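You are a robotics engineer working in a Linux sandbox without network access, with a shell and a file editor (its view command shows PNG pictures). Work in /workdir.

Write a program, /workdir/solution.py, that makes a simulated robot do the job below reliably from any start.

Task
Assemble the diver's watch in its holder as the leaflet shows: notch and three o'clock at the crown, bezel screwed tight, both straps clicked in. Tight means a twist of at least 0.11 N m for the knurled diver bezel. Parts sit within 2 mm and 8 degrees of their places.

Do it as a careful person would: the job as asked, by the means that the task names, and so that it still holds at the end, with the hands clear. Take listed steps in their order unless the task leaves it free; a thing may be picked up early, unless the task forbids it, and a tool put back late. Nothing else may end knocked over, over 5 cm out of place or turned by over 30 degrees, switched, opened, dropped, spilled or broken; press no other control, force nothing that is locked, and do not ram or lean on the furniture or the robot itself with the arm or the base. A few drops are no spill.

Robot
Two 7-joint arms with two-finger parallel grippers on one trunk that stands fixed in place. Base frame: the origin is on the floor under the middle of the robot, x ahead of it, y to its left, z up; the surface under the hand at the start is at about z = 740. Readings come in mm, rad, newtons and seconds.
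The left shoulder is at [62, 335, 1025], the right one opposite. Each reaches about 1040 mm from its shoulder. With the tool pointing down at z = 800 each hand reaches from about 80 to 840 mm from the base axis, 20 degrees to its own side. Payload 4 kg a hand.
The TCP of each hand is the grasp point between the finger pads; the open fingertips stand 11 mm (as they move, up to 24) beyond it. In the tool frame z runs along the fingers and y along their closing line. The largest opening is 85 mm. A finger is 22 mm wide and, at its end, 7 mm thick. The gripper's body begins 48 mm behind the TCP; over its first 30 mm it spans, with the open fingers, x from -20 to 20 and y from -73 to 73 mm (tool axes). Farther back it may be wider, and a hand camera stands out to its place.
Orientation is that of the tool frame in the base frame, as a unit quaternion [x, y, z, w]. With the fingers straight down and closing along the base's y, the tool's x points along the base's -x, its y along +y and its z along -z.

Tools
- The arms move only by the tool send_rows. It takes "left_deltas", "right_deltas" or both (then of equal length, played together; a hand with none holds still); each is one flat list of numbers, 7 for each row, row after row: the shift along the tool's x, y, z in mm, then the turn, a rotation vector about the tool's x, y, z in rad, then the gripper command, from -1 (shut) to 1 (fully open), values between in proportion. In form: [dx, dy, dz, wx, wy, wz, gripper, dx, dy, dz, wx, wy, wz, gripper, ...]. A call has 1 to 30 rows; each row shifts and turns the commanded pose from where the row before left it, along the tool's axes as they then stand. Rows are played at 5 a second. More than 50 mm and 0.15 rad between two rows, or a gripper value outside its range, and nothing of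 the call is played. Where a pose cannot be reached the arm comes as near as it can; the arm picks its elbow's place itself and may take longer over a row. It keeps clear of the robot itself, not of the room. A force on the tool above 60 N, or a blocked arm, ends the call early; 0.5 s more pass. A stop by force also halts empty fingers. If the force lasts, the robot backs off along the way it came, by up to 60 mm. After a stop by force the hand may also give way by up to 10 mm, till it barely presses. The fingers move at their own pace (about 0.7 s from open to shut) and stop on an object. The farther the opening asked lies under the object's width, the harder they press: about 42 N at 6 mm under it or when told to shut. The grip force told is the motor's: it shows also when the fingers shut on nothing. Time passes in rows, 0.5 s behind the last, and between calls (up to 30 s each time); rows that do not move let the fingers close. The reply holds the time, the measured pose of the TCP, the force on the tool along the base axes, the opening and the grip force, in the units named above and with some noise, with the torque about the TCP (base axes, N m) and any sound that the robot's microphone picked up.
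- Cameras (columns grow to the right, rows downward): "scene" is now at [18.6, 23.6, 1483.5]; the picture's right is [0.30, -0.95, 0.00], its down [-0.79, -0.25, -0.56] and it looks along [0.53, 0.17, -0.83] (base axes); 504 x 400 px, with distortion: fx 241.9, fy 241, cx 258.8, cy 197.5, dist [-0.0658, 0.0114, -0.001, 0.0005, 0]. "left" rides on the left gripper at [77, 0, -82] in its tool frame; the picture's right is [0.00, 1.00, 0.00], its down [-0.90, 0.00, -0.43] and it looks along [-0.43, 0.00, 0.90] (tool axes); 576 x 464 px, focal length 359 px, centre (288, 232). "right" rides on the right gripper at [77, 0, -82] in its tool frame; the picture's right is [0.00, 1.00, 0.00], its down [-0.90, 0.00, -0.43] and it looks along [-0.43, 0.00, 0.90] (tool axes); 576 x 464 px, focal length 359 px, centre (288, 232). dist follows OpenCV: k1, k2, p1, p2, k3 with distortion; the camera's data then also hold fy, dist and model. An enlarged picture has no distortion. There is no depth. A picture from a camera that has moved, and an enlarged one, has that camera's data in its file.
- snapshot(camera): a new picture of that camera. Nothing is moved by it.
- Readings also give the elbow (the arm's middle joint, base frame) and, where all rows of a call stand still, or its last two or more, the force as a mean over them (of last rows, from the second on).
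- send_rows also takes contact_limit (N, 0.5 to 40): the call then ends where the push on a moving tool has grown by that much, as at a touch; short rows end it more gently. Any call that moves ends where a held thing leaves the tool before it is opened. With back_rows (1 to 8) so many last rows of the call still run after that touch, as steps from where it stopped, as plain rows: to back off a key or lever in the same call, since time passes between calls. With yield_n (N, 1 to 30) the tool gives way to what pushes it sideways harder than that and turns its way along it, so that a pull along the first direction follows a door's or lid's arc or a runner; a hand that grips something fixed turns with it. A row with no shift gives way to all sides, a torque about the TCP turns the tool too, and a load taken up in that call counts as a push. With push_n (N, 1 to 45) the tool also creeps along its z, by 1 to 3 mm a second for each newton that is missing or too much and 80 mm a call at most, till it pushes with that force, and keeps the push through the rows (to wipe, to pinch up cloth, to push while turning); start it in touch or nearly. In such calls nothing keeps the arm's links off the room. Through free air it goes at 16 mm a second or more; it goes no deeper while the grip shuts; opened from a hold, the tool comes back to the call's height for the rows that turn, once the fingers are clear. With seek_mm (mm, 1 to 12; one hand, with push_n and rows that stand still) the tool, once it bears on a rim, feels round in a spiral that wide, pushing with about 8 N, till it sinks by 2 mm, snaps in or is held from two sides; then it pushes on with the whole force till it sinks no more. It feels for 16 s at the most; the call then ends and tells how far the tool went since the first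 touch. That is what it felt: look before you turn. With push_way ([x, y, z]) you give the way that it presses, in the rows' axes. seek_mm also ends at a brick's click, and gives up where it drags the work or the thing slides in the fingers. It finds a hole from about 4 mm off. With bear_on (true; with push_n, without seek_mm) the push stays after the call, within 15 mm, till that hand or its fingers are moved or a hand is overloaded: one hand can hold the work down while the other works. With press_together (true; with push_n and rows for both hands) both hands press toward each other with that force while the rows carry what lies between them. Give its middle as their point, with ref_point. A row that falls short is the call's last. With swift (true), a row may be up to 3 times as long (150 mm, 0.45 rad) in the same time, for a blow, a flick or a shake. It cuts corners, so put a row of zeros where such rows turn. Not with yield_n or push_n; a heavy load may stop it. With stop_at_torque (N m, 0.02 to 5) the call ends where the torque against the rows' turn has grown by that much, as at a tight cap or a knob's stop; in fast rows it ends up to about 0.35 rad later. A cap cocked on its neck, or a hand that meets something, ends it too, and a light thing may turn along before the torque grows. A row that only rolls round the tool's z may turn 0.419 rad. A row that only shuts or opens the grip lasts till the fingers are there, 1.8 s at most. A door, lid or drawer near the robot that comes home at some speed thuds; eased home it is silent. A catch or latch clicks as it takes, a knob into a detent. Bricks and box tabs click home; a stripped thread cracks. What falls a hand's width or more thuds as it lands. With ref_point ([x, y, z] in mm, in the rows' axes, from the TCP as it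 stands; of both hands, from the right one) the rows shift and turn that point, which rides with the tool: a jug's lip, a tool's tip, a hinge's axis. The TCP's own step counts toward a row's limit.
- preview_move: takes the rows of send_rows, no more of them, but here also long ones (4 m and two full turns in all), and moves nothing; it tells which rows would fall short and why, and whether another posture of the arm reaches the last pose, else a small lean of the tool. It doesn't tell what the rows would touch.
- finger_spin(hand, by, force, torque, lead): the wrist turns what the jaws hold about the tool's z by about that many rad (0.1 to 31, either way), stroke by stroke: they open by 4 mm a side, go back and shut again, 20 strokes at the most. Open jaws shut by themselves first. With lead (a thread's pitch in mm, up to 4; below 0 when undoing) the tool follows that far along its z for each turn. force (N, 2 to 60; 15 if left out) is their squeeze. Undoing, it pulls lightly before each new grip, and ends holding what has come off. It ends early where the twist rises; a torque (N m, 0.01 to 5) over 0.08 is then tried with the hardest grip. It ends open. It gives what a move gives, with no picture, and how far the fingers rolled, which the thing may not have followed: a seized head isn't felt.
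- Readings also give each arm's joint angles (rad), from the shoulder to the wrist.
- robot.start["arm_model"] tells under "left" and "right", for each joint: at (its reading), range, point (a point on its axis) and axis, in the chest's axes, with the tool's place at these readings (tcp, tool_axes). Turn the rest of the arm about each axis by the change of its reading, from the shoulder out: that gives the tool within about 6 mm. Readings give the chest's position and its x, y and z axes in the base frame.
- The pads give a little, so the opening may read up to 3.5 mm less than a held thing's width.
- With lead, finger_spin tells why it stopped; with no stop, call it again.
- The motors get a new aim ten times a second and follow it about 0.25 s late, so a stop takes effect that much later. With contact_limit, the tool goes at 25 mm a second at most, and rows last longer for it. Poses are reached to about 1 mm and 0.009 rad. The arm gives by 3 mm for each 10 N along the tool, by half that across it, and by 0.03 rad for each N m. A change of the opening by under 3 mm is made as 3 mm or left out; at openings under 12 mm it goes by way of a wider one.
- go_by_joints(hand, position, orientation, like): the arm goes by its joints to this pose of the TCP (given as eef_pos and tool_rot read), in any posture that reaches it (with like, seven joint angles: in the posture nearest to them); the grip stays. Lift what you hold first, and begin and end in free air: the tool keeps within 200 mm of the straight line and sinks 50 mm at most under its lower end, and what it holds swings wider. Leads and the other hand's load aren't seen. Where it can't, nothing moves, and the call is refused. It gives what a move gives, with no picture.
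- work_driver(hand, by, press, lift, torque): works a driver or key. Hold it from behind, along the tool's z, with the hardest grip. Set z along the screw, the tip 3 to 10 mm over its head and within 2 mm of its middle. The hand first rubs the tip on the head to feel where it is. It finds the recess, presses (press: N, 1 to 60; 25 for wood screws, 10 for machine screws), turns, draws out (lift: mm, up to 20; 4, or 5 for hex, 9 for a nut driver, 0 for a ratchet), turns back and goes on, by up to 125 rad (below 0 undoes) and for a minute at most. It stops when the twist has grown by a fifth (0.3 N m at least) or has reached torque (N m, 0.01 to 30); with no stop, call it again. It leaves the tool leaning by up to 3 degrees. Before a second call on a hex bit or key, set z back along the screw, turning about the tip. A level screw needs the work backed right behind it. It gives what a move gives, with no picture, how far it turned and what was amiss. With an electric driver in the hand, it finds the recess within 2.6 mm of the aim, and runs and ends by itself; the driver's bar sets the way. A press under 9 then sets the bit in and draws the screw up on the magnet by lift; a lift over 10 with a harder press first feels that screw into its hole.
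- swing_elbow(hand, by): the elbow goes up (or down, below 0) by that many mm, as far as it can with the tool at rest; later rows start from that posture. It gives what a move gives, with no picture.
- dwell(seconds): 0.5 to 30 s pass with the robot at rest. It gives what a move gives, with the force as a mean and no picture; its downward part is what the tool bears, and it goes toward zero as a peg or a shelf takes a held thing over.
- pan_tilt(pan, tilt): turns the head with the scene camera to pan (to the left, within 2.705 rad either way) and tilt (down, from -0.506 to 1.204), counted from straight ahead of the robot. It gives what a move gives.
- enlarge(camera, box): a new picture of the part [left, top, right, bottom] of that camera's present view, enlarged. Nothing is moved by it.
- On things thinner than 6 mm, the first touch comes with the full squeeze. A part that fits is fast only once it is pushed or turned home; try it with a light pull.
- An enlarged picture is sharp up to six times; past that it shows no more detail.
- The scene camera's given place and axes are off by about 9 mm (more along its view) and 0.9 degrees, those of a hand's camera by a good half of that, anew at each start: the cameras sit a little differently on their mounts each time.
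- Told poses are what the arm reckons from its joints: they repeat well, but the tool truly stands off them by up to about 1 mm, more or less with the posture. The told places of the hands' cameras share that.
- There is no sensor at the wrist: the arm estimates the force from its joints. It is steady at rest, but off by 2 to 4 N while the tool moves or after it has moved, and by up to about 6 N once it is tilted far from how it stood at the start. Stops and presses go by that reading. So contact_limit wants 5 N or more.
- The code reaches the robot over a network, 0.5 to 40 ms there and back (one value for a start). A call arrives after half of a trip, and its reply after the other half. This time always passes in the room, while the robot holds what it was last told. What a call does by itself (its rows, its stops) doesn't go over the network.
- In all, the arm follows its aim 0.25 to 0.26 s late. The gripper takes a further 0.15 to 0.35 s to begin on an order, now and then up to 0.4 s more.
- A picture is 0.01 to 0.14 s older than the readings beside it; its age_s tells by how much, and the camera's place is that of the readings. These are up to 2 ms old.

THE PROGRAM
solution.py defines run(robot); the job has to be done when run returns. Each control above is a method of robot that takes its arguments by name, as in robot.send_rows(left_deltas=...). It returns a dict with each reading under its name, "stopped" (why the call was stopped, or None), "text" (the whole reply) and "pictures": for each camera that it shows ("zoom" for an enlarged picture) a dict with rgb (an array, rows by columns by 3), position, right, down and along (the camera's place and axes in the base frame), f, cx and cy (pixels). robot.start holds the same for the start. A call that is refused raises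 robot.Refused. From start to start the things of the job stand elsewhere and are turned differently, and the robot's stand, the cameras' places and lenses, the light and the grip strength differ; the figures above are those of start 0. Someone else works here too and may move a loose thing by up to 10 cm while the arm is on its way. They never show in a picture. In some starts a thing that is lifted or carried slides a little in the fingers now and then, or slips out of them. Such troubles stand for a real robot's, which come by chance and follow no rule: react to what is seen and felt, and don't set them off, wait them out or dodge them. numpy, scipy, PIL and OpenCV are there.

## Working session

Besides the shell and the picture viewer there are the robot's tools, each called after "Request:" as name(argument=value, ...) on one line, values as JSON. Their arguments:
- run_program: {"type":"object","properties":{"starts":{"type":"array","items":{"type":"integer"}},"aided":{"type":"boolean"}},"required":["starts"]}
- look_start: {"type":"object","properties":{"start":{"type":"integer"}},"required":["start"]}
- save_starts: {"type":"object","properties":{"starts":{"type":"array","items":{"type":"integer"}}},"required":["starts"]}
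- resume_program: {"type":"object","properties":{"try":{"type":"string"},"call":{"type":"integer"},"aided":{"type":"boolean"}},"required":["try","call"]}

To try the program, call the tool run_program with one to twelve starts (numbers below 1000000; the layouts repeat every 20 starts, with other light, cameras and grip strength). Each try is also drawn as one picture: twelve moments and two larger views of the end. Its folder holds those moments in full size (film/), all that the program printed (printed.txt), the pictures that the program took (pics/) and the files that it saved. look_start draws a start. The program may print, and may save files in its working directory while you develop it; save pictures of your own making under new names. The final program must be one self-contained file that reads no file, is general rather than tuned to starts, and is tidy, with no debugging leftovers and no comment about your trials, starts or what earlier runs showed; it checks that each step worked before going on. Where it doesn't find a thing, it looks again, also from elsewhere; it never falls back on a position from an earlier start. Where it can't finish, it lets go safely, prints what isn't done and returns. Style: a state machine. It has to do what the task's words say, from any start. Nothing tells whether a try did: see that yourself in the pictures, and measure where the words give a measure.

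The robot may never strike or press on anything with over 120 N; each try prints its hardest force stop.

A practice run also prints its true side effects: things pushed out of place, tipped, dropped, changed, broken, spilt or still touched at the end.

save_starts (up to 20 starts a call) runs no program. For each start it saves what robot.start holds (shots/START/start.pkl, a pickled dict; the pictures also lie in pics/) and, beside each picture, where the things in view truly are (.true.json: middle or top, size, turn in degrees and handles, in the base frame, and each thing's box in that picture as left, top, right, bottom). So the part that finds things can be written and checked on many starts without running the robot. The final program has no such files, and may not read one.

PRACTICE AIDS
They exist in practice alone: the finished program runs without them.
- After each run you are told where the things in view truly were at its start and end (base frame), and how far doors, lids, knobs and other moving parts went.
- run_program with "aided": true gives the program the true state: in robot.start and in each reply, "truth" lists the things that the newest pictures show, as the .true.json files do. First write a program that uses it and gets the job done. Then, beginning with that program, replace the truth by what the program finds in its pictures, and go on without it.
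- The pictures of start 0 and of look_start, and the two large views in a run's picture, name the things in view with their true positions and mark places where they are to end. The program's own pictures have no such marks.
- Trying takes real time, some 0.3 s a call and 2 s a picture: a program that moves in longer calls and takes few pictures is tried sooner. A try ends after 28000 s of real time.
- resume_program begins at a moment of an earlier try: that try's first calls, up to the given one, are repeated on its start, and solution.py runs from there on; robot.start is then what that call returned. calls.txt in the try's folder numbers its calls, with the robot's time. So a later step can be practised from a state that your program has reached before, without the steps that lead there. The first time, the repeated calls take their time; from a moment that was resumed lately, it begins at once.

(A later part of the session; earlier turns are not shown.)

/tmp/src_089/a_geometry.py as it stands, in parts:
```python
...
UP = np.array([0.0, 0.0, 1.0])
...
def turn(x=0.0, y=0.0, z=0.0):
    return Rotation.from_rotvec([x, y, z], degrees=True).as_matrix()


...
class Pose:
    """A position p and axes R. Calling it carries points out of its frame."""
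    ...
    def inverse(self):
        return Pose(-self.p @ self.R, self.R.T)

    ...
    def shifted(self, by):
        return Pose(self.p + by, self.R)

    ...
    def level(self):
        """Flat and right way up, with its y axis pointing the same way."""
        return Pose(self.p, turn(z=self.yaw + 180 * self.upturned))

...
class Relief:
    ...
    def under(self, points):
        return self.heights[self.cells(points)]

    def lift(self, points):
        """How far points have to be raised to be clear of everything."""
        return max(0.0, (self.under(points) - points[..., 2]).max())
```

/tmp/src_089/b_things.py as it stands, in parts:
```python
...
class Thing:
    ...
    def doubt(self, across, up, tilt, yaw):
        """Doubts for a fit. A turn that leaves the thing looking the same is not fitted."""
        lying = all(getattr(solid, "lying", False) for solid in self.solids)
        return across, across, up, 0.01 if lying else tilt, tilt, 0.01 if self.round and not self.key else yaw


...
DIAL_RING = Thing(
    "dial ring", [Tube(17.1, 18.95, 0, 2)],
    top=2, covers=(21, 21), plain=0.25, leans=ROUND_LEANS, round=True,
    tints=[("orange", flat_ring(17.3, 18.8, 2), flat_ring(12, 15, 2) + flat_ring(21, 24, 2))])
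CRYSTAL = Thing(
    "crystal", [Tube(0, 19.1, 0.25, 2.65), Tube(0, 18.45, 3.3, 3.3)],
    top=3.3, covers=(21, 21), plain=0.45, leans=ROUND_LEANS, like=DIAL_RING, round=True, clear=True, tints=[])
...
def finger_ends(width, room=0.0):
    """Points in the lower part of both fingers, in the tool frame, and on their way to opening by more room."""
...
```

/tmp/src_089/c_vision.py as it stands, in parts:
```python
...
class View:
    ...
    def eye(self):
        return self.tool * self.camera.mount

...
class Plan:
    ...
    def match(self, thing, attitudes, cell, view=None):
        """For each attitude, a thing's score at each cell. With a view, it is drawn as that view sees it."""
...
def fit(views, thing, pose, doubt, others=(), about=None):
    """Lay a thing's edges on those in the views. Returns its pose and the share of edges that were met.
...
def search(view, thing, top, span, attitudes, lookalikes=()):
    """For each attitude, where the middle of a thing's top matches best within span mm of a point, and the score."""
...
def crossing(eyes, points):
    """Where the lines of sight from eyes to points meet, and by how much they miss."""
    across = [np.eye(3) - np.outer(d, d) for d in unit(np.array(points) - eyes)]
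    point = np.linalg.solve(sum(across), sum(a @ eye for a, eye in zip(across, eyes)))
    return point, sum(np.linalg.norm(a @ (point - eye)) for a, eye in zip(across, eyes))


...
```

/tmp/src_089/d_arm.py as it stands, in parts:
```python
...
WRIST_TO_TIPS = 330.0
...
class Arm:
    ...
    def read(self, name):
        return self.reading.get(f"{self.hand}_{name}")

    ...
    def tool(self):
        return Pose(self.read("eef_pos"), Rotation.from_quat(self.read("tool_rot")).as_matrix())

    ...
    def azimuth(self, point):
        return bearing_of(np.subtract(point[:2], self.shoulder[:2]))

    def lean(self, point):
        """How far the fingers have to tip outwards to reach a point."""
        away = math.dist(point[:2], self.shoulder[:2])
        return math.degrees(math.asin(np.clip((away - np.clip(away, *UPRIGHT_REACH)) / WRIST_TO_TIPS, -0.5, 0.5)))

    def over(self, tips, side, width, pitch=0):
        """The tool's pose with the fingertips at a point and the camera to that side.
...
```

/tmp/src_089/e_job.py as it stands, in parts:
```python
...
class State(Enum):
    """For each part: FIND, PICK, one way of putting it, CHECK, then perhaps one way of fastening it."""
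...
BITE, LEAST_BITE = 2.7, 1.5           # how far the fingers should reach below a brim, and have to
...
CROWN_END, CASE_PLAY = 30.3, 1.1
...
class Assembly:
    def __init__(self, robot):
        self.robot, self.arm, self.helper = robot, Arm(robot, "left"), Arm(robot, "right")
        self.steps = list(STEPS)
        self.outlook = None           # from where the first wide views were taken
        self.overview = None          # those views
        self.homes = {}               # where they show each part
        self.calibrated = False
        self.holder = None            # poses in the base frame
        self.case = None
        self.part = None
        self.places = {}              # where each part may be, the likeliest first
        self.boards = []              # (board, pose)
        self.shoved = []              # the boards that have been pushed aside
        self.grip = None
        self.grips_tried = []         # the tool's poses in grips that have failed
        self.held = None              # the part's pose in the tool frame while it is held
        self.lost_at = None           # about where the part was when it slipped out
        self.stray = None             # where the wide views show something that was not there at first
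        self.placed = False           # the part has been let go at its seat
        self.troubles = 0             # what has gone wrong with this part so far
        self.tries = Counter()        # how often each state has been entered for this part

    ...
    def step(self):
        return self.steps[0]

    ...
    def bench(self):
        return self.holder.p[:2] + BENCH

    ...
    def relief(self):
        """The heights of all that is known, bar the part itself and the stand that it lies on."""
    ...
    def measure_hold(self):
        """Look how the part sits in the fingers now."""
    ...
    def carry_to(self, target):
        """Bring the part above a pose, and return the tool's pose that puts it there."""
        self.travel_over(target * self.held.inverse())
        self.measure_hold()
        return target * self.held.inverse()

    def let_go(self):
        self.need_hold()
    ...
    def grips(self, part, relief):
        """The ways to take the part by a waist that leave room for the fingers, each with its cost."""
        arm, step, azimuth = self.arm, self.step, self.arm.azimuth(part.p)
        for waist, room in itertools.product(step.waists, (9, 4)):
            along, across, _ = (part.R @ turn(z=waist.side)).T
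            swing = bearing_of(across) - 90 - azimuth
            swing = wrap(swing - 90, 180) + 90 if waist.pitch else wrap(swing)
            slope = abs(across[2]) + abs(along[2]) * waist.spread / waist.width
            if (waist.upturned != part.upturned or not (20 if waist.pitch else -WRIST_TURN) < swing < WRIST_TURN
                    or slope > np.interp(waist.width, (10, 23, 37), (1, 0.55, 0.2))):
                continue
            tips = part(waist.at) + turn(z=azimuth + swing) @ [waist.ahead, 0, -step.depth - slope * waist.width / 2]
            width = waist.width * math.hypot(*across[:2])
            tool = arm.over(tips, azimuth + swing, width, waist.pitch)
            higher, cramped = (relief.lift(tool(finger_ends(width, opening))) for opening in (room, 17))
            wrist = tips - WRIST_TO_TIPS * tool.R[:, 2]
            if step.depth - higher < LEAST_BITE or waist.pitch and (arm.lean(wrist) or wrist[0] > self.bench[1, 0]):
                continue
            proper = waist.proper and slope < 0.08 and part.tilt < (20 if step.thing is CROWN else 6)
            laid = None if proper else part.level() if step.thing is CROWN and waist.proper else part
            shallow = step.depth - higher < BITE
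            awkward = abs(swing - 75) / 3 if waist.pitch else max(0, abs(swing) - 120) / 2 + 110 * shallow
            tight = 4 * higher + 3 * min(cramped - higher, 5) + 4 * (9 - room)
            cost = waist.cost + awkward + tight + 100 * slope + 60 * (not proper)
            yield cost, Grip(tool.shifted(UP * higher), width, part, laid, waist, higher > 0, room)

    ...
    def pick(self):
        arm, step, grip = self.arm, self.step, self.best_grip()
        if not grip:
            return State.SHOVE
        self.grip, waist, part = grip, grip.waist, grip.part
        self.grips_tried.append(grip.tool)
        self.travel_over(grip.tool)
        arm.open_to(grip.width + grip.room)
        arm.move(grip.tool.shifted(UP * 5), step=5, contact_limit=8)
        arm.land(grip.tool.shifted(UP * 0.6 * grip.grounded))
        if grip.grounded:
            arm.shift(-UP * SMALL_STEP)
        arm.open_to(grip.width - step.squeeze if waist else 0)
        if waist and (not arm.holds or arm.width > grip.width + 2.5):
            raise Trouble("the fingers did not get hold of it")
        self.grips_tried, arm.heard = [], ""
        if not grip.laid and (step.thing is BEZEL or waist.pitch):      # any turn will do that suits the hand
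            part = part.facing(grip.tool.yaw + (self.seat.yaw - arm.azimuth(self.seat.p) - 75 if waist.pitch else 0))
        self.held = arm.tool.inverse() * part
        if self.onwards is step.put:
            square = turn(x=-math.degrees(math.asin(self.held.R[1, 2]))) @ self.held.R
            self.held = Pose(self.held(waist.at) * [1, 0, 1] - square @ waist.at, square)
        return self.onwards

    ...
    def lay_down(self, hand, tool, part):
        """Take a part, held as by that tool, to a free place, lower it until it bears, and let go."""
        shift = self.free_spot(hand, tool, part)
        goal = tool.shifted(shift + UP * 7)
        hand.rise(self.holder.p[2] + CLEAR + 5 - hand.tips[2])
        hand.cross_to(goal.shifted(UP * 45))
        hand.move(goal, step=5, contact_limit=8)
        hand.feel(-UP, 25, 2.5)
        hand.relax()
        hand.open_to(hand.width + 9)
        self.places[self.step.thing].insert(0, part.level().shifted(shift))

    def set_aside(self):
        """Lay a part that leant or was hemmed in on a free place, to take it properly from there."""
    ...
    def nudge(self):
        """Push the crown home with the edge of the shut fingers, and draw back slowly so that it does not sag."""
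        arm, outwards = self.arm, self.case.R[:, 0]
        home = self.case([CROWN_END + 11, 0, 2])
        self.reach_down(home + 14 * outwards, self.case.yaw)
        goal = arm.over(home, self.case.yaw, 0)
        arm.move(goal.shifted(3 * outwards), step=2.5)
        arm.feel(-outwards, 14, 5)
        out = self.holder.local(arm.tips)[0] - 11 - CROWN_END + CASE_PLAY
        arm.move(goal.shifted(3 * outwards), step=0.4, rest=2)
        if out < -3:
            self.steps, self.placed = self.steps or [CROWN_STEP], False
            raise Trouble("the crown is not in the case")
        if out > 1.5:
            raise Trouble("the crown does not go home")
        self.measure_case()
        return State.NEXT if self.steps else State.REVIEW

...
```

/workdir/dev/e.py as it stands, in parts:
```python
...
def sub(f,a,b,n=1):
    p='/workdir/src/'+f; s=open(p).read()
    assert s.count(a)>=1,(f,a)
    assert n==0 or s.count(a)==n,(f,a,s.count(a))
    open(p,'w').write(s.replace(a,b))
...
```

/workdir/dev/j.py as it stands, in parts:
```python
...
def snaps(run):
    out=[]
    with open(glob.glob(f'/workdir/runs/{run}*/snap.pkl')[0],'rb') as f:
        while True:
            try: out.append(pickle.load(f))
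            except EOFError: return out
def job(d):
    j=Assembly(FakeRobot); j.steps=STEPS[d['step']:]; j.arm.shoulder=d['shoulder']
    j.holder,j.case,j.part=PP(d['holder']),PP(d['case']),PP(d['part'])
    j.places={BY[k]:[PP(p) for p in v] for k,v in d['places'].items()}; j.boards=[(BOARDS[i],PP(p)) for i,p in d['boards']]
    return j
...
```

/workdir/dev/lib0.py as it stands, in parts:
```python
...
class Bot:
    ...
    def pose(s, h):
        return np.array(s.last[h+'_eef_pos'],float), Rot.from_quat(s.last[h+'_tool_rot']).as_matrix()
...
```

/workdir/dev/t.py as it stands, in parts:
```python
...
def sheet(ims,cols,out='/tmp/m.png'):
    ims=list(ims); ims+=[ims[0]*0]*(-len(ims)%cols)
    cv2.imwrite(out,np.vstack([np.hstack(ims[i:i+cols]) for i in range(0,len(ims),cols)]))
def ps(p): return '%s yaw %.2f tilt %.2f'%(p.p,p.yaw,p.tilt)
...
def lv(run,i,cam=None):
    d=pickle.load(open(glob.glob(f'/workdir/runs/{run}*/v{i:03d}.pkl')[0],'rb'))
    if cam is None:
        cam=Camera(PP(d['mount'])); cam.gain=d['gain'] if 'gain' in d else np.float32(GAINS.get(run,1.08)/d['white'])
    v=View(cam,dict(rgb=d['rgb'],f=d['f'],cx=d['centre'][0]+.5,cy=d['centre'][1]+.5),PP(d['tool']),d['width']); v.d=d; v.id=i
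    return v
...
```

```bash
cd /workdir; cat > /tmp/gs.py <<'E'
import glob,re,collections
C=collections.Counter()
for f in sorted(glob.glob('runs/0[5-9]*/log.txt')):
    L=open(f).read().splitlines()
    for i,l in enumerate(L):
        m=re.match(r'PICK (dial ring|crystal)',l)
        if not m or i+1>=len(L) or 'grip of part' not in L[i+1]: continue
        g=L[i+1]; z=float(re.search(r'part \[\s*\S+\s+\S+\s+([\d.]+)',g).group(1)); tilt=float(re.search(r'tilt ([\d.]+)',g).group(1))
        if z>755 or tilt>3: continue
        kind='pinch' if 'pitch 45' in g else 'wall' if 'aside' in g else 'flat'
        rest=L[i+2:i+60]; st=[k for k,x in enumerate(rest) if re.match('[A-Z]',x)]
        end=st[1] if len(st)>1 else len(rest); seg='\n'.join(rest[:end]) if not rest[st[0]].startswith('RECOVER') else 'NOHOLD'
        out='nohold' if seg=='NOHOLD' else 'lost' if 'left the tool' in seg or 'slipped' in seg else 'ok'
        C[m.group(1),'board' if z>745 else 'mat',kind,out]+=1
for k in sorted(C): print(k,C[k])
E
python3 /tmp/gs.py; grep "fit crystal \[125, 126\]\|fit crystal \[117, 118\]" runs/089_start163/log.txt | sort -t' ' -k1 | awk '{for(i=1;i<=NF;i++) if($i=="met") print $(i+1), $0}' | sort -r | cut -c1-110 | head -5
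python3 - <<'E'
exec(open('/workdir/dev/j.py').read())
ims=[]
for i in (125,126,139,140):
    v=lv('089_start163',i); ims.append(cv2.resize(v.raw[...,::-1],(500,400)))
sheet(ims,4)
E
grep -n -A12 "^CRYSTAL" src/b_things.py; grep -n -A36 "^def locate" src/c_vision.py
```

```text
('crystal', 'board', 'pinch', 'ok') 2
('dial ring', 'board', 'flat', 'lost') 6
('dial ring', 'board', 'flat', 'nohold') 6
('dial ring', 'board', 'flat', 'ok') 3
0.12     fit crystal [125, 126] [-31.9  -22.31   9.71] yaw -1.9 tilt 25.6 met 0.12 moved [-0.09 -0.57  0.24] [
0.12     fit crystal [125, 126] [-15.34 -22.97 -22.87] yaw -11.9 tilt 54.3 met 0.12 moved [-0.02  0.1   0.3 ] 
0.12     fit crystal [117, 118] [ 25.2  -13.74  10.01] yaw 5.6 tilt 50.4 met 0.12 moved [-0.74 -0.01  0.22] [ 
0.12     fit crystal [117, 118] [ 24.01  17.38 -21.12] yaw -10.0 tilt 31.2 met 0.12 moved [-0.19 -0.9  -1.23] 
0.11     fit crystal [125, 126] [-31.93 -22.36   8.53] yaw -3.3 tilt 17.1 met 0.11 moved [-0.5  -0.27  0.37] [
94:CRYSTAL = Thing(
95-    "crystal", [Tube(0, 19.1, 0.25, 2.65), Tube(0, 18.45, 3.3, 3.3)],
96-    top=3.3, covers=(21, 21), plain=0.45, leans=ROUND_LEANS, like=DIAL_RING, round=True, clear=True, tints=[])
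97-
98-BEZEL = Thing(
99-    "bezel", [Tube(17.85, 22.75, 6.2, 7.3), Tube(21.5, 23.45, 0, 5.7), Tube(21, 22.6, 5.2, 6.7)],
100-    top=7.3, covers=(25, 25), plain=0.3, leans=ROUND_LEANS, round=True,
101-    tints=[("blue", flat_ring(18.3, 22.3, 7.3), flat_ring(0, 16, 7.3) + flat_ring(25, 28, 7.3))])
102-
103-CLOSED_CASE = replace(CASE, solids=CASE.solids + [Tube(tube.inner, tube.outer, tube.low + 6.9, tube.high + 6.9)
104-                                                  for tube in BEZEL.solids])
105-
106-SHORT_STRAP = Thing(
293:def locate(views, thing, guess, span, heights, leans, others):
294-    """Search the views at each height and lean, then fit the thing where the best lines of sight meet."""
295-    yaws = guess.yaw + (np.zeros(1) if thing.round or thing.key else np.arange(-15, 16, 3))
296-    tubes = [solid for solid in thing.solids if isinstance(solid, Tube)]
297-    body = replace(thing, solids=tubes, key=[], round=True) if thing.key else thing
298-    attitudes = [turn(z=yaw) @ turn(*lean) for yaw in yaws for lean in leans]
299-    lookalikes = [pose([0, 0, other.top]) for other, pose in others if other is thing.like]
300-    eyes, starts = [view.eye.p for view in views], []
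301-    for z in heights:
302-        searches = [search(view, body, [*guess.p[:2], z + thing.top], span, attitudes, lookalikes) for view in views]
303-        for attitude, *found in zip(attitudes, *searches):
304-            tops, scores = zip(*found)
305-            top, miss = crossing(eyes, tops)
306-            if min(scores) > 0.3 * thing.plain and miss < 3 and abs(top[2] - thing.top - z) < 8:
307-                starts.append((-sum(scores), len(starts), Pose(top, attitude) * Pose(-UP * thing.top)))
308-    doubt = body.doubt(1, 1.5, 3 if len(leans) == 1 else 6, 3)
309-    fits = [fit(views, body, pose, doubt, others) for _, _, pose in sorted(starts)[:min(len(leans), 4)]]
310-    pose, met = max(fits, key=lambda result: result[1] * (1 + tint(views, body, result[0])), default=(guess, 0.0))
311-    if thing.key and met:
312-        pose, share = turned_to_key(views, thing, pose)
313-        return fit(views, thing, pose, thing.doubt(0.5, 0.5, 2, 3), others) if share > 0.15 else (pose, 0.0)
314-    return pose, met
315-
316-
317-def turned_to_key(views, thing, pose):
318-    """A round thing's pose, turned so that its key lies on the one in the views, and the share of it that does."""
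319-    yaws, scores = np.arange(-180, 180, 1.0), 0
320-    turns = Rotation.from_euler("z", yaws[:, None], degrees=True).as_matrix()
321-    for mark in thing.key + thing.blank:
322-        weight = 1 if mark in thing.key else -0.5
323-        points, tangents = (np.einsum("yij,nj->yni", turns, vectors).reshape(-1, 3) for vectors in mark.edges(UP, 0.6))
324-        for view in views:
325-            sure, offsets, _ = edge_profiles(view, pose, pose(points), tangents @ pose.R.T)
326-            scores += weight * (sure * np.exp(-0.5 * (offsets / 0.25) ** 2)).max(1).reshape(len(yaws), -1).sum(1)
327-    count = len(views) * len(outline(thing.key, pose, views[0].eye.p, 0.6)[0])
328-    return pose.changed([0, 0, 0, 0, 0, yaws[np.argmax(scores)]]), scores.max() / count
329-
```

View /tmp/m.png

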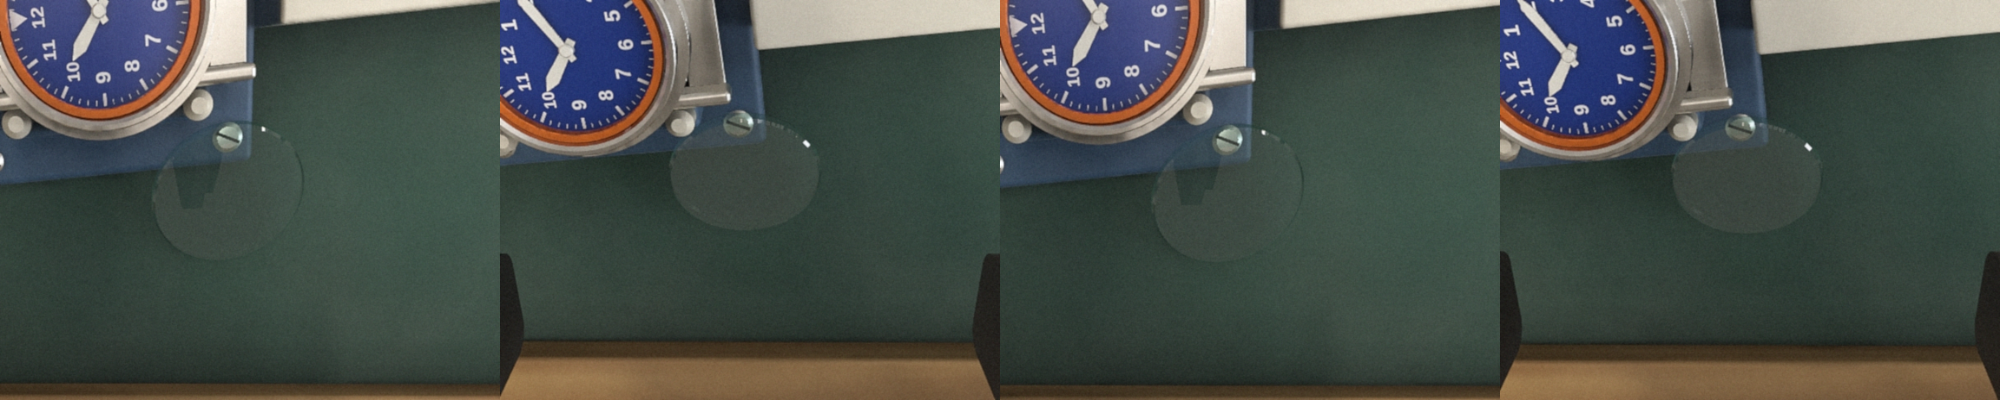

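```bash
cd /workdir; grep -A1 -h "^PICK dial ring" runs/0[4-9]*/log.txt | grep -c "pitch 45"; for r in 163 164 165; do grep -E "^[A-Z]|grip of|TROUBLE|DROP" runs/089_start$r/log.txt | sed -n '/^SET_DOWN dial ring/,/^NEXT/p' | grep -E "grip of|TROUBLE|DRAG|SET_" | sed 's/  call.*//; s/grip of part//' | cut -c1-120; echo; done; cat > /tmp/cr.py <<'E'
exec(open('/workdir/dev/j.py').read())
run='089_start163'; d=[d for d in snaps(run) if d['state']=='STIR' and d['step']==5][0]; j=job(d)
vs=[lv(run,i) for i in (125,126)]
best=max((fit(vs,CRYSTAL,Pose([489.5,198.5,745.5],turn(z=a)@turn(x=15)),CRYSTAL.doubt(1,1.5,6,3),j.watch) for a in range(0,360,45)),key=lambda r:r[1])
print(ps(best[0]),best[1],CRYSTAL.sure,CRYSTAL.leans)
p=best[0]
for v in vs:
    print([ (np.round(t-p([0,0,3.3]),1),round(float(s),3)) for t,s in search(v,CRYSTAL,p([0,0,3.3]),30,[p.R,np.eye(3)],[q([0,0,o.top]) for o,q in j.watch if o is DIAL_RING])])
    print([ (np.round(t-p([0,0,3.3]),1),round(float(s),3)) for t,s in search(v,CRYSTAL,p([0,0,3.3]),5,[p.R,np.eye(3)])])
E
python3 /tmp/cr.py; grep -n -A52 "^class Plan" src/c_vision.py
```

```text
29
SET_DOWN dial ring
  TROUBLE Trouble('dropped on purpose')
  TROUBLE Trouble('it is not at its seat')
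     [505.26 243.85 745.55] yaw -94.8 tilt 16.9 side -95 tips [-0.02 -0.58 -2.14] w 37.7 pitch 0 aside grounded False
SET_ASIDE dial ring
     [503.08 333.34 749.21] yaw -95.7 tilt 0.0 side -96 tips [0. 0. 0.] w 37.7 pitch 0  grounded True
  TROUBLE Trouble('the fingers did not get hold of it')
     [502.63 333.38 749.21] yaw -95.6 tilt 0.0 side -66 tips [0. 0. 0.] w 37.7 pitch 0  grounded True
  TROUBLE Trouble('the fingers did not get hold of it')
     [503.31 333.3  749.21] yaw -95.6 tilt 0.0 side -36 tips [0. 0. 0.] w 37.7 pitch 0  grounded True
SET_DOWN dial ring

SET_DOWN dial ring
  TROUBLE Trouble('dropped on purpose')
  TROUBLE Trouble('it is not at its seat')
     [506.64 384.64 754.51] yaw -77.2 tilt 21.0 side -77 tips [ 0.19 -0.69 -2.21] w 37.7 pitch 0 aside grounded False
SET_ASIDE dial ring
     [581.61  65.48 748.81] yaw -77.2 tilt 0.0 side -92 tips [0. 0. 0.] w 37.7 pitch 0  grounded True
SET_DOWN dial ring

SET_DOWN dial ring
  TROUBLE Trouble('dropped on purpose')
  TROUBLE Trouble('it is not at its seat')
     [504.45 267.79 749.11] yaw -84.8 tilt 0.0 side -130 tips [0. 0. 0.] w 37.7 pitch 0  grounded True
  TROUBLE Trouble('the fingers did not get hold of it')
     [505.2  267.21 749.11] yaw -84.7 tilt 0.0 side -10 tips [0. 0. 0.] w 37.7 pitch 0  grounded True
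  TROUBLE Trouble('the fingers did not get hold of it')
     [507.16 268.64 749.11] yaw -84.6 tilt 0.0 side -100 tips [0. 0. 0.] w 37.7 pitch 0  grounded True
  TROUBLE Trouble('the fingers did not get hold of it')
    grip of none, part [504.37 268.8  749.11] yaw -84.7 tilt 0.0
DRAG dial ring
     [499.22 280.72 749.11] yaw -84.8 tilt 0.0 side -25 tips [0. 0. 0.] w 37.7 pitch 0  grounded True
  TROUBLE Trouble('the fingers did not get hold of it')
     [499.28 279.33 749.11] yaw -84.7 tilt 0.0 side 5 tips [0. 0. 0.] w 37.7 pitch 0  grounded True
SET_DOWN dial ring

[490.86 198.9  745.47] yaw 180.00 tilt 15.19 0.2601302843183743 0.25 [(12.0, 0.0), (6.000000000000002, 10.392304845413264), (-5.999999999999997, 10.392304845413264), (-12.0, 1.4695761589768238e-15), (-6.000000000000005, -10.39230484541326), (6.000000000000002, -10.392304845413264), (24.0, 0.0), (20.784609690826528, 11.999999999999998), (12.000000000000004, 20.784609690826528), (1.4695761589768238e-15, 24.0), (-11.999999999999995, 20.784609690826528), (-20.784609690826528, 11.999999999999998), (-24.0, 2.9391523179536475e-15), (-20.78460969082653, -11.999999999999993), (-12.00000000000001, -20.78460969082652), (-4.408728476930472e-15, -24.0), (12.000000000000004, -20.784609690826528), (20.78460969082652, -12.00000000000001), (36.0, 0.0), (31.176914536239792, 17.999999999999996), (18.000000000000004, 31.17691453623979), (2.204364238465236e-15, 36.0), (-17.999999999999993, 31.176914536239792), (-31.176914536239792, 17.999999999999996), (-36.0, 4.408728476930472e-15), (-31.1769145362398, -17.99999999999999), (-18.000000000000014, -31.17691453623978), (-6.613092715395707e-15, -36.0), (18.000000000000004, -31.17691453623979), (31.17691453623978, -18.000000000000014), (48.0, 0.0), (44.34621756054176, 18.36880475352431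), (33.941125496954285, 33.94112549695428), (18.368804753524312, 44.34621756054176), (2.9391523179536475e-15, 48.0), (-18.36880475352431, 44.34621756054176), (-33.94112549695428, 33.941125496954285), (-44.34621756054176, 18.368804753524316), (-48.0, 5.878304635907295e-15), (-44.34621756054177, -18.368804753524305), (-33.941125496954285, -33.94112549695428), (-18.368804753524337, -44.34621756054175), (-8.817456953860943e-15, -48.0), (18.36880475352432, -44.34621756054176), (33.94112549695427, -33.941125496954285), (44.34621756054175, -18.368804753524337), (58.0, 0.0), (54.502172005582686, 19.837168312888785), (44.43057770090073, 37.281681361819274), (29.000000000000007, 50.22947341949744), (10.071594304681964, 57.118849674708066), (-10.071594304681957, 57.118849674708066), (-28.999999999999986, 50.229473419497445), (-44.43057770090072, 37.28168136181929), (-54.50217200558268, 19.837168312888796), (-58.0, 7.102951435054649e-15), (-54.502172005582686, -19.83716831288878), (-44.43057770090074, -37.28168136181926), (-29.000000000000025, -50.229473419497424), (-10.071594304681959, -57.118849674708066), (10.071594304681938, -57.11884967470807), (28.99999999999996, -50.22947341949747), (44.43057770090071, -37.281681361819295), (54.502172005582686, -19.837168312888778)]
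[(array([-0.2, -0.2,  0. ]), 0.218), (array([-1.1, -9.7,  0. ]), 0.181)]
[(array([0., 0., 0.]), 0.224), (array([-0.4,  0.4,  0. ]), 0.177)]
[(array([ 0.2, -0.2,  0. ]), 0.231), (array([10.6, -4.3,  0. ]), 0.183)]
[(array([0., 0., 0.]), 0.244), (array([ 0. , -3.1,  0. ]), 0.14)]
102:class Plan:
103-    """Views from one place, redrawn on a level plane as maps of edges and colours."""
104-
105-    def __init__(self, views, middle, span, pixel):
106-        self.eye, self.middle, self.pixel = views[0].eye.p, np.array(middle, float), pixel
107-        self.size = int(2 * span / pixel)
108-        corner = self.middle - np.array([1, 1, 0]) * (self.size - 1) * pixel / 2
109-        image = np.zeros((self.size, self.size, 3), np.float32)
110-        seen = np.zeros((self.size, self.size), np.uint8)
111-        square = np.float32([[0, 0], [1, 0], [1, 1], [0, 1]]) * 20 + self.size / 2
112-        for view in views:
113-            pixels = view.project(corner + np.c_[square * pixel, np.zeros(4)])
114-            warp = cv2.getPerspectiveTransform(np.float32(pixels), square)
115-            shrink = np.linalg.norm(pixels[1] - pixels[0]) / 20
116-            smooth = cv2.GaussianBlur(view.rgb, (0, 0), 0.4 * shrink)
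117-            inside = cv2.warpPerspective(np.ones(smooth.shape[:2], np.uint8), warp, seen.shape, flags=cv2.INTER_NEAREST)
118-            drawn = cv2.warpPerspective(smooth, warp, seen.shape, borderMode=cv2.BORDER_REPLICATE)
119-            image[inside > 0] = drawn[inside > 0]
120-            seen |= inside
121-        seen = cv2.erode(seen, np.ones((5, 5), np.uint8))
122-        xx, xy, yy = cv2.split(structure(image, 0.7))
123-        image = cv2.GaussianBlur(image, (0, 0), 0.7)
124-        self.image, self.seen = image, seen > 0
125-        self.maps = {"edge": np.dstack([xx - yy, 2 * xy]) * (seen / (xx + yy + 30))[..., None], **colours(image)}
126-
127-    def match(self, thing, attitudes, cell, view=None):
128-        """For each attitude, a thing's score at each cell. With a view, it is drawn as that view sees it."""
129-        cells = round(self.size * self.pixel / cell)
130-        cell = self.size * self.pixel / cells
131-        maps = {name: cv2.GaussianBlur(shrunk(self.maps[name], cells), (0, 0), 0.6)
132-                for name in ["edge"] + [tint[0] for tint in thing.tints]}
133-        tints = [(colour, [faces(solids, max(0.8, cell * 0.7)) for solids in areas]) for colour, *areas in thing.tints]
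134-
135-        def spots(points):
136-            return (on_level(self.eye, points, self.middle[2]) if view else points)[:, :2] - self.middle[:2]
137-
138-        def correlate(name, points, weights):
139-            xy = spots(points) / cell
140-            half = int(np.abs(xy).max()) + 2
141-            kernel = splat(xy + half, weights, 2 * half + 1)
142-            padded = cv2.copyMakeBorder(maps[name], half, half, half, half, cv2.BORDER_CONSTANT)
143-            return cv2.matchTemplate(padded, kernel, cv2.TM_CCORR)
144-
145-        for attitude in attitudes:
146-            pose = Pose(self.middle, attitude) * Pose(-UP * thing.top)
147-            if view:
148-                points, tangents = view.edges(thing, pose, cell)
149-            else:
150-                points, tangents = outline(thing.solids, pose, self.middle + UP * 1e4, cell)
151-                upper = points[:, 2] > self.middle[2] - 6
152-                points, tangents = points[upper], tangents[upper]
153-            if len(points) < 10:
154-                yield np.zeros((cells, cells))
```

```bash
cd /workdir; cat > /tmp/pg.py <<'E'
exec(open('/workdir/dev/j.py').read())
for r in (163,164,165,168):
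    ds=[d for d in snaps(f'089_start{r}') if d['state']=='PICK' and d['step']==4 and d['part'][0][2]<751]
    for d in ds[:2:2]+ds[-1:]:
        j=job(d); rel=j.relief(); G=list(j.grips(j.part,rel))
        print(r,j.part.p,'ground',rel.under(j.part.p),'pinch',[(round(c),round(g.tool.yaw)) for c,g in G if g.waist.pitch][:6],'flat',min([round(c) for c,g in G if not g.waist.pitch] or [0]))
        az=j.arm.azimuth(j.part.p); o=[]
        for sw in range(30,135,15):
            tips=j.part.p+UP*(2-3.8); tool=j.arm.over(tips,az+sw,37.7,45); w=tips-WRIST_TO_TIPS*tool.R[:,2]
            o.append((sw,round(float(rel.lift(tool(finger_ends(37.7,9)))),2),round(j.arm.lean(w))))
        print('   ',o)
E
python3 /tmp/pg.py; grep -n "^FINGER" src/b_things.py; grep -l "pitch 45" runs/0*/log.txt | sed 's/_start.*//' | uniq | tr '\n' ' '
```

```text
163 [505.26 243.85 745.55] ground 740.2141946932647 pinch [(109, 85), (129, 85), (121, 100), (141, 100), (113, 71), (133, 71)] flat 61
    [(30, 6.0, 0), (45, 6.0, 0), (60, 6.0, 0), (75, 2.88, 0), (90, 0.0, 0), (105, 0.0, 0), (120, 3.92, 0)]
163 [503.31 333.3  749.21] ground 749.2141946932647 pinch [] flat 117
    [(30, 13.34, 0), (45, 9.05, 0), (60, 2.34, 0), (75, 2.34, 0), (90, 2.34, 0), (105, 2.34, 0), (120, 2.34, 0)]
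164 [581.61  65.48 748.81] ground 748.8139567640709 pinch [] flat 119
    [(30, 2.34, 0), (45, 2.34, 0), (60, 2.34, 0), (75, 2.34, 0), (90, 2.34, 0), (105, 2.34, 0), (120, 2.34, 5)]
164 [581.61  65.48 748.81] ground 748.8139567640709 pinch [] flat 119
    [(30, 2.34, 0), (45, 2.34, 0), (60, 2.34, 0), (75, 2.34, 0), (90, 2.34, 0), (105, 2.34, 0), (120, 2.34, 5)]
165 [504.45 267.79 749.11] ground 749.1140519366052 pinch [] flat 138
    [(30, 2.59, 0), (45, 4.69, 0), (60, 4.49, 0), (75, 4.13, 0), (90, 9.94, 0), (105, 10.3, 0), (120, 10.26, 0)]
165 [499.28 279.33 749.11] ground 749.1140519366052 pinch [] flat 125
    [(30, 2.34, 0), (45, 2.34, 0), (60, 9.94, 0), (75, 15.35, 0), (90, 15.35, 0), (105, 15.35, 0), (120, 12.82, 0)]
168 [542.24 303.92 748.91] ground 748.9140519366052 pinch [] flat 117
    [(30, 13.34, 0), (45, 9.05, 0), (60, 9.05, 0), (75, 2.34, 0), (90, 2.34, 0), (105, 2.34, 0), (120, 2.34, 0)]
168 [531.57 303.96 748.91] ground 748.9140519366052 pinch [] flat 117
    [(30, 10.05, 0), (45, 10.05, 0), (60, 2.34, 0), (75, 2.34, 0), (90, 2.34, 0), (105, 9.94, 0), (120, 15.35, 0)]
152:FINGER = [(0, 12, 7.5), *[(back, 12, 14.3) for back in (4.5, 12, 20, 27)], (35, 15, 20), (45, 15, 30), (55, 15, 40)]
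runs/061 runs/062 runs/064 runs/089 
```

```bash
cd /workdir; python3 - <<'E'
exec(open('dev/e.py').read())
sub('e_job.py','''            wrist = tips - WRIST_TO_TIPS * tool.R[:, 2]
            if step.depth - higher < LEAST_BITE or waist.pitch and (arm.lean(wrist) or wrist[0] > self.bench[1, 0]):
                continue
''','''            bite, wrist = step.depth - higher, tips - WRIST_TO_TIPS * tool.R[:, 2]
            if bite < 1 or (arm.lean(wrist) or wrist[0] > self.bench[1, 0] if waist.pitch else bite < LEAST_BITE):
                continue
''')
sub('e_job.py','''            shallow = step.depth - higher < BITE
            awkward = abs(swing - 75) / 3 if waist.pitch else max(0, abs(swing) - 120) / 2 + 110 * shallow
''','''            awkward = abs(swing - 75) / 3 if waist.pitch else max(0, abs(swing) - 120) / 2 + 110 * (bite < BITE)
''')
sub('e_job.py','''        self.grips_tried, arm.heard = [], ""
''','''        arm.heard = ""
''')
sub('e_job.py','''        self.measure_hold()
        return target * self.held.inverse()
''','''        self.measure_hold()
        self.grips_tried = []
        return target * self.held.inverse()
''')
sub('e_job.py','''        self.places[self.step.thing].insert(0, part.level().shifted(shift))
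''','''        self.places[self.step.thing].insert(0, part.level().shifted(shift))
        self.grips_tried = []
''')
sub('e_job.py',"# the tool's poses in grips that have failed","# the tool's poses in grips that have not taken the part anywhere")
E
python3 /tmp/pg.py | grep ground | cut -c1-150
cat > /tmp/cr.py <<'E'
exec(open('/workdir/dev/j.py').read())
run='089_start163'; d=[d for d in snaps(run) if d['state']=='STIR' and d['step']==5][0]; j=job(d)
def locate2(views, thing, guess, span, heights, leans, others):
    attitudes = [turn(*lean) for lean in leans]
    lookalikes = [pose([0, 0, other.top]) for other, pose in others if other is thing.like]
    eyes, starts = [view.eye.p for view in views], []
    for z in heights:
        searches = [search(view, thing, [*guess.p[:2], z + thing.top], span, attitudes, lookalikes) for view in views]
        for attitude, *found in zip(attitudes, *searches):
            tops, scores = zip(*found)
            top, miss = crossing(eyes, tops)
            if min(scores) > 0.3 * thing.plain and miss < 3 and abs(top[2] - thing.top - z) < 8:
                starts.append((-sum(scores), len(starts), Pose(top, attitude) * Pose(-UP * thing.top)))
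    out=[]
    for k,(s,_,p) in enumerate(sorted(starts)[:40]):
        q,m=fit(views, thing, p, thing.doubt(1,1.5,6,3), others); out.append((k,round(-float(s),2),round(float(m),2),round(math.dist(q.p,[490.9,198.9,745.5]))))
    return len(starts),[o for o in out if o[0]<2 or o[3]<4]
for a in (125,139,151,163):
    vs=[lv(run,i) for i in (a,a+1)]
    print(a,locate2(vs,CRYSTAL,Pose([489,197,759]),30,j.levels,[(0,0)]+CRYSTAL.leans,j.watch))
E
python3 /tmp/cr.py
```

```text
163 [505.26 243.85 745.55] ground 740.2141946932647 pinch [(109, 85), (129, 85), (121, 100), (141, 100), (113, 71), (133, 71)] flat 61
163 [503.31 333.3  749.21] ground 749.2141946932647 pinch [(53, 84), (73, 84), (58, 99), (78, 99), (63, 114), (83, 114)] flat 117
164 [581.61  65.48 748.81] ground 748.8139567640709 pinch [(66, -2), (86, -2), (61, 13), (81, 13), (56, 28), (76, 28)] flat 119
164 [581.61  65.48 748.81] ground 748.8139567640709 pinch [(66, -2), (86, -2), (61, 13), (81, 13), (56, 28), (76, 28)] flat 119
165 [504.45 267.79 749.11] ground 749.1140519366052 pinch [(94, 95), (81, 20), (100, 20), (85, 65), (89, 80)] flat 138
165 [499.28 279.33 749.11] ground 749.1140519366052 pinch [(65, 20), (85, 20), (60, 35), (80, 35)] flat 125
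168 [542.24 303.92 748.91] ground 748.9140519366052 pinch [(61, 90), (81, 90), (61, 105), (81, 105), (70, 120), (90, 120)] flat 117
168 [531.57 303.96 748.91] ground 748.9140519366052 pinch [(93, 45), (57, 60), (77, 60), (51, 75), (71, 75)] flat 117
125 (55, [(0, 0.62, 0.14, 28), (1, 0.57, 0.16, 29), (4, 0.41, 0.26, 0)])
139 (52, [(0, 0.6, 0.14, 28), (1, 0.59, 0.15, 28), (8, 0.4, 0.26, 0)])
151 (46, [(0, 0.61, 0.13, 28), (1, 0.6, 0.18, 30), (2, 0.44, 0.26, 0)])
163 (49, [(0, 0.6, 0.14, 28), (1, 0.57, 0.21, 33), (4, 0.41, 0.26, 0)])
```

```bash
cd /workdir; python3 - <<'E'
exec(open('dev/e.py').read())
sub('c_vision.py',"sorted(starts)[:min(len(leans), 4)]","sorted(starts)[:min(len(leans), 10)]")
E
grep -E "^[A-Z]|grip of|TROUBLE|DROP" runs/089_start162/log.txt | sed -n '/DROP/,/^NEXT/p' | grep -E "grip of|TROUBLE Trouble..stopped|did not|DRAG|SHOVE" | sed 's/  call.*//; s/grip of part//' | cut -c1-120 | head -14; echo; awk '/^NUDGE  /{n++} n>=1&&n<=2' runs/089_start164/log.txt | grep -E "^NUDGE|\. [0-9]+ tips|TROUBLE|T stemmed|T steel" | cut -c1-120 | head -34; awk '/^NUDGE  /{n++} n==13' runs/089_start164/log.txt | grep -E "\. [0-9]+ tips|fit " | cut -c1-110 | tail -16 | head -12
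```

```text
     [524.81 225.57 756.47] yaw -57.5 tilt 21.0 side -104 tips [-0.95 -3.93  6.73] w 42.2 pitch 0 aside grounded False
  TROUBLE Trouble('the fingers did not get hold of it')
     [542.59 220.04 755.57] yaw -60.6 tilt 24.5 side -93 tips [-0.26 -4.68  6.56] w 42.2 pitch 0 aside grounded False
  TROUBLE Trouble('stopped in row 4 (left hand): the held thing left the tool; the commanded pose is now the measured on
     [526.98 217.73 753.62] yaw -61.4 tilt 24.1 side -94 tips [-0.22 -4.6   6.48] w 42.2 pitch 0 aside grounded False
  TROUBLE Trouble('stopped in row 1 (left hand): the held thing left the tool; the commanded pose is now the measured on
     [525.74 214.68 752.13] yaw -72.0 tilt 24.1 side -89 tips [-0.2  -4.6   6.05] w 42.2 pitch 0 aside grounded False
  TROUBLE Trouble('stopped in row 4 (left hand): the held thing left the tool; the commanded pose is now the measured on
     [522.39 214.62 751.99] yaw -71.9 tilt 23.5 side -89 tips [-0.21 -4.5   6.06] w 42.2 pitch 0 aside grounded False
  TROUBLE Trouble('stopped in row 1 (left hand): the held thing left the tool; the commanded pose is now the measured on
     [521.58 214.48 751.92] yaw -72.0 tilt 23.1 side -89 tips [-0.19 -4.43  6.13] w 42.2 pitch 0 aside grounded False
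     [522.75  68.08 749.31] yaw -74.2 tilt 0.0 side 16 tips [0. 0. 3.] w 46.3 pitch 0  grounded False
     [506.57 266.57 749.31] yaw -91.5 tilt 0.0 side -46 tips [0.   0.   1.85] w 37.7 pitch 0  grounded False

NUDGE   call 1365 t 2247 cpu 859 w 85.2/0.0 
      . 1367 tips [56.5   0.62 34.73] b 0.1 F [-0.4  1.1 -0.2] Mz -0.05 w 85.2 0.0
      . 1368 tips [56.36  0.62 21.  ] b 0.1 F [-0.43  1.06 -0.17] Mz -0.05 w 0.0 18.6
      . 1369 tips [55.76  0.62  1.5 ] b 0.1 F [-0.7  1.9 -0.5] Mz -0.05 w 0.0 18.1
      . 1370 tips [47.8  0.1  2.8] b 0.0 F [3.8  0.81 0.2 ] Mz -0.14 w 0.0 23.5
      T steel diver case [570.0, 206.0, 770.0] -90.0 0 [764.0, 776.0]
      T stemmed diver crown [570.0, 179.0, 767.0] -90.0 17 [760.0, 774.0]
      . 1371 tips [47.7  0.   2.8] b 0.0 F [3.69 0.82 0.24] Mz -0.14 w 0.0 23.7
      T stemmed diver crown [570.0, 180.0, 767.0] -90.0 17 [760.0, 774.0]
      . 1372 tips [46.93 -0.07  3.  ] b -0.1 F [5.16 0.54 0.8 ] Mz -0.07 w 0.0 23.9
      T stemmed diver crown [570.0, 180.0, 767.0] -90.0 17 [760.0, 775.0]
      . 1373 tips [46.1   0.13  3.3 ] b -0.1 F [6.8  0.71 0.88] Mz -0.17 w 0.0 24.1
      T stemmed diver crown [570.0, 181.0, 767.0] -90.0 17 [760.0, 775.0]
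      . 1374 tips [46.06  0.03  3.4 ] b -0.2 F [8.77 1.2  0.12] Mz -0.17 w 0.0 24.0
      T steel diver case [570.0, 206.0, 770.0] -90.0 0 [764.0, 775.0]
      . 1375 tips [46.56  0.2   2.1 ] b 0.0 F [2.11 0.72 0.71] Mz -0.1 w 0.0 24.0
      T steel diver case [570.0, 206.0, 770.0] -90.0 0 [764.0, 776.0]
  TROUBLE Trouble('the crown does not go home')
      T steel diver case [570.0, 206.0, 770.0] -90.0 0 [764.0, 775.0]
NUDGE   call 1376 t 2266 cpu 859 w 0.0/23.7 
      . 1377 tips [47.56  0.4  20.3 ] b 0.1 F [-0.8  0.8  0.1] Mz -0.01 w 0.0 18.8
      T stemmed diver crown [570.0, 181.0, 767.0] -89.0 17 [760.0, 775.0]
      . 1379 tips [56.36  0.09 28.59] b 0.1 F [-1.4  0.3  0.4] Mz -0.08 w 68.8 0.0
      . 1380 tips [56.43 -0.02 21.  ] b 0.1 F [-1.36  0.41  0.42] Mz -0.08 w 0.0 24.3
      . 1381 tips [56.23  0.28  1.3 ] b 0.1 F [-1.6  1.4 -0.5] Mz 0.01 w 0.0 24.6
      . 1382 tips [46.39  0.36  1.9 ] b 0.1 F [1.7 1.8 0.7] Mz -0.07 w 0.0 23.8
      T steel diver case [570.0, 206.0, 770.0] -90.0 0 [764.0, 776.0]
      T stemmed diver crown [570.0, 181.0, 768.0] -89.0 16 [760.0, 775.0]
      . 1383 tips [46.39  0.46  1.8 ] b 0.1 F [1.76 1.89 0.6 ] Mz -0.07 w 0.0 24.2
      T stemmed diver crown [570.0, 181.0, 767.0] -89.0 17 [760.0, 775.0]
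      . 1384 tips [46.36  0.26  1.9 ] b -0.1 F [4.26 1.7  0.23] Mz 0.0 w 0.0 23.3
      T stemmed diver crown [570.0, 181.0, 768.0] -89.0 17 [760.0, 775.0]
      . 1385 tips [46.23  0.16  2.2 ] b -0.2 F [6.53 1.46 0.15] Mz -0.1 w 0.0 23.6
      T stemmed diver crown [570.0, 181.0, 768.0] -89.0 16 [760.0, 775.0]
      . 1515 tips [39.96  0.32 -0.3 ] b 0.0 F [3.82 2.73 0.27] Mz -0.07 w 0.0 24.2
      . 1516 tips [48.06  0.4  -1.1 ] b 0.1 F [-0.4  2.1  0.3] Mz -0.09 w 0.0 25.4
      . 1517 tips [48.06  0.4  -1.  ] b 0.1 F [-0.41  2.12  0.25] Mz -0.09 w 0.0 25.4
      . 1518 tips [48.23  0.33 17.2 ] b 0.1 F [-0.7  1.6 -0.6] Mz 0.04 w 0.0 25.1
      . 1520 tips [-41.88  39.73  31.43] b -0.1 F [-0.8  1.9 -0.8] Mz 0.0 w 85.2 0.0
      . 1523 tips [ 3.28  0.23 31.43] b -0.1 F [-1.2  1.7 -0.4] Mz -0.21 w 85.2 0.0
    fit case [198, 199] [-0.65 -0.23 -0.  ] yaw -0.0 tilt 0.0 met 0.49 moved [-1.1 -0.5 -0. ] [-0.   0.  -0.2]
    fit case [198, 199] [-0.89 -0.24 -0.33] yaw -0.1 tilt 0.5 met 0.50 moved [-0.24 -0.01 -0.33] [ 0.07  0.45 
    fit case [200, 201] [-0.69 -0.16 -0.  ] yaw -0.1 tilt 0.0 met 0.46 moved [-0.04  0.07  0.  ] [-0.    0.   
    fit case [200, 201] [-0.95 -0.13 -0.23] yaw -0.5 tilt 0.6 met 0.47 moved [-0.25  0.03 -0.23] [ 0.2   0.6  
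    fit crown [200, 201] [19.15  0.07  0.14] yaw -0.2 tilt 0.1 met 0.26 moved [ 0.45  0.26 -0.06] [-0.    0.14
    fit crown [200, 201] [18.61  0.42 -0.48] yaw -2.2 tilt 2.7 met 0.34 moved [-1.1   0.61 -0.68] [-0.    2.75
```

```bash
cd /workdir; python3 - <<'E'
exec(open('dev/e.py').read())
sub('e_job.py','''        home = self.case([CROWN_END + 11, 0, 2])
''','''        home = self.case([CROWN_END + 11, 0, 2 if self.tries[State.NUDGE] == 1 else -2])    # half out, it hangs lower
''')
E
awk 'length>120' src/[a-e]_*.py; cat dev/res.py; dev/build.sh "$(python3 dev/res.py 089_start164 NUDGE 9)"
```

```text
# usage: res.py RUN STATE STEP [nth] : prints the line to append, and the call to stderr
import sys,pickle,glob,base64
run,state,step=sys.argv[1:4]; nth=int(sys.argv[4]) if len(sys.argv)>4 else 0
out=[]
with open(glob.glob(f'/workdir/runs/{run}*/snap.pkl')[0],'rb') as f:
    while True:
        try: out.append(pickle.load(f))
        except EOFError: break
d=[x for x in out if x['state']==state and x['step']==int(step)][nth]
print('call',d['n'],file=sys.stderr)
print('run = _resume(%r)'%base64.b64encode(pickle.dumps(d)).decode())
2202 solution.py
call 1365
```

Request:
resume_program(try="089_start164", call=1365, aided=true)

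```text
start 164: the program ran to its end; ended at 2347 s after 76 calls; force stops 0; side effects: none; picture: runs/090_start164/film.png
truly, at the start (base frame, mm): steel diver case middle [665.0, 353.0, 765.0], turned -78.0 degrees; notched casing ring middle [612.0, 417.0, 761.0], turned -78.0 degrees; blue dial movement middle [574.0, 333.0, 763.0], turned -78.0 degrees; stemmed diver crown middle [626.0, 78.0, 763.0], turned -71.0 degrees; orange dial ring middle [504.0, 394.0, 760.0], turned -78.0 degrees; thick diver crystal middle [486.0, 314.0, 761.0], turned -78.0 degrees; knurled diver bezel middle [652.0, 5.0, 763.0], turned -71.0 degrees; short diver strap middle [498.0, 28.0, 762.0], turned -71.0 degrees; long diver strap middle [520.0, -41.0, 761.0], turned -71.0 degrees; clock battery middle [457.0, -177.0, 761.0], turned -90.0 degrees; strap parts board middle [550.0, 8.0, 752.0], turned -71.0 degrees; case parts board middle [571.0, 370.0, 750.0], turned -78.0 degrees; rubber shaft washer middle [457.0, -255.0, 760.0], turned -90.0 degrees; washer board middle [457.0, -265.0, 750.0], turned -90.0 degrees; brass shaft washer middle [457.0, -310.0, 760.0], turned -90.0 degrees
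truly, at the end (base frame, mm): steel diver case middle [570.0, 206.0, 770.0], turned -90.0 degrees; notched casing ring middle [570.0, 207.0, 768.0], turned -93.0 degrees; blue dial movement middle [570.0, 206.0, 769.0], turned -85.0 degrees; stemmed diver crown middle [570.0, 187.0, 768.0], turned -91.0 degrees; orange dial ring middle [570.0, 206.0, 773.0], turned -90.0 degrees; thick diver crystal middle [570.0, 206.0, 775.0], turned 80.0 degrees; knurled diver bezel middle [570.0, 206.0, 775.0], turned -106.0 degrees; short diver strap middle [639.0, 206.0, 769.0], turned -90.0 degrees; long diver strap middle [489.0, 206.0, 768.0], turned -90.0 degrees; case parts board middle [571.0, 370.0, 750.0], turned -78.0 degrees; strap parts board middle [558.0, -16.0, 752.0], turned -71.0 degrees; knurled shaft nut middle [457.0, -365.0, 762.0], turned -90.0 degrees; brass shaft washer middle [457.0, -310.0, 760.0], turned -90.0 degrees; rubber shaft washer middle [457.0, -255.0, 760.0], turned -90.0 degrees; washer board middle [457.0, -265.0, 750.0], turned -90.0 degrees; leaflet middle [890.0, 162.0, 873.0], turned -100.0 degrees
NUDGE, watch: the crown does not go home
REVIEW, watch: the crown is not at its seat
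The watch is assembled.
```

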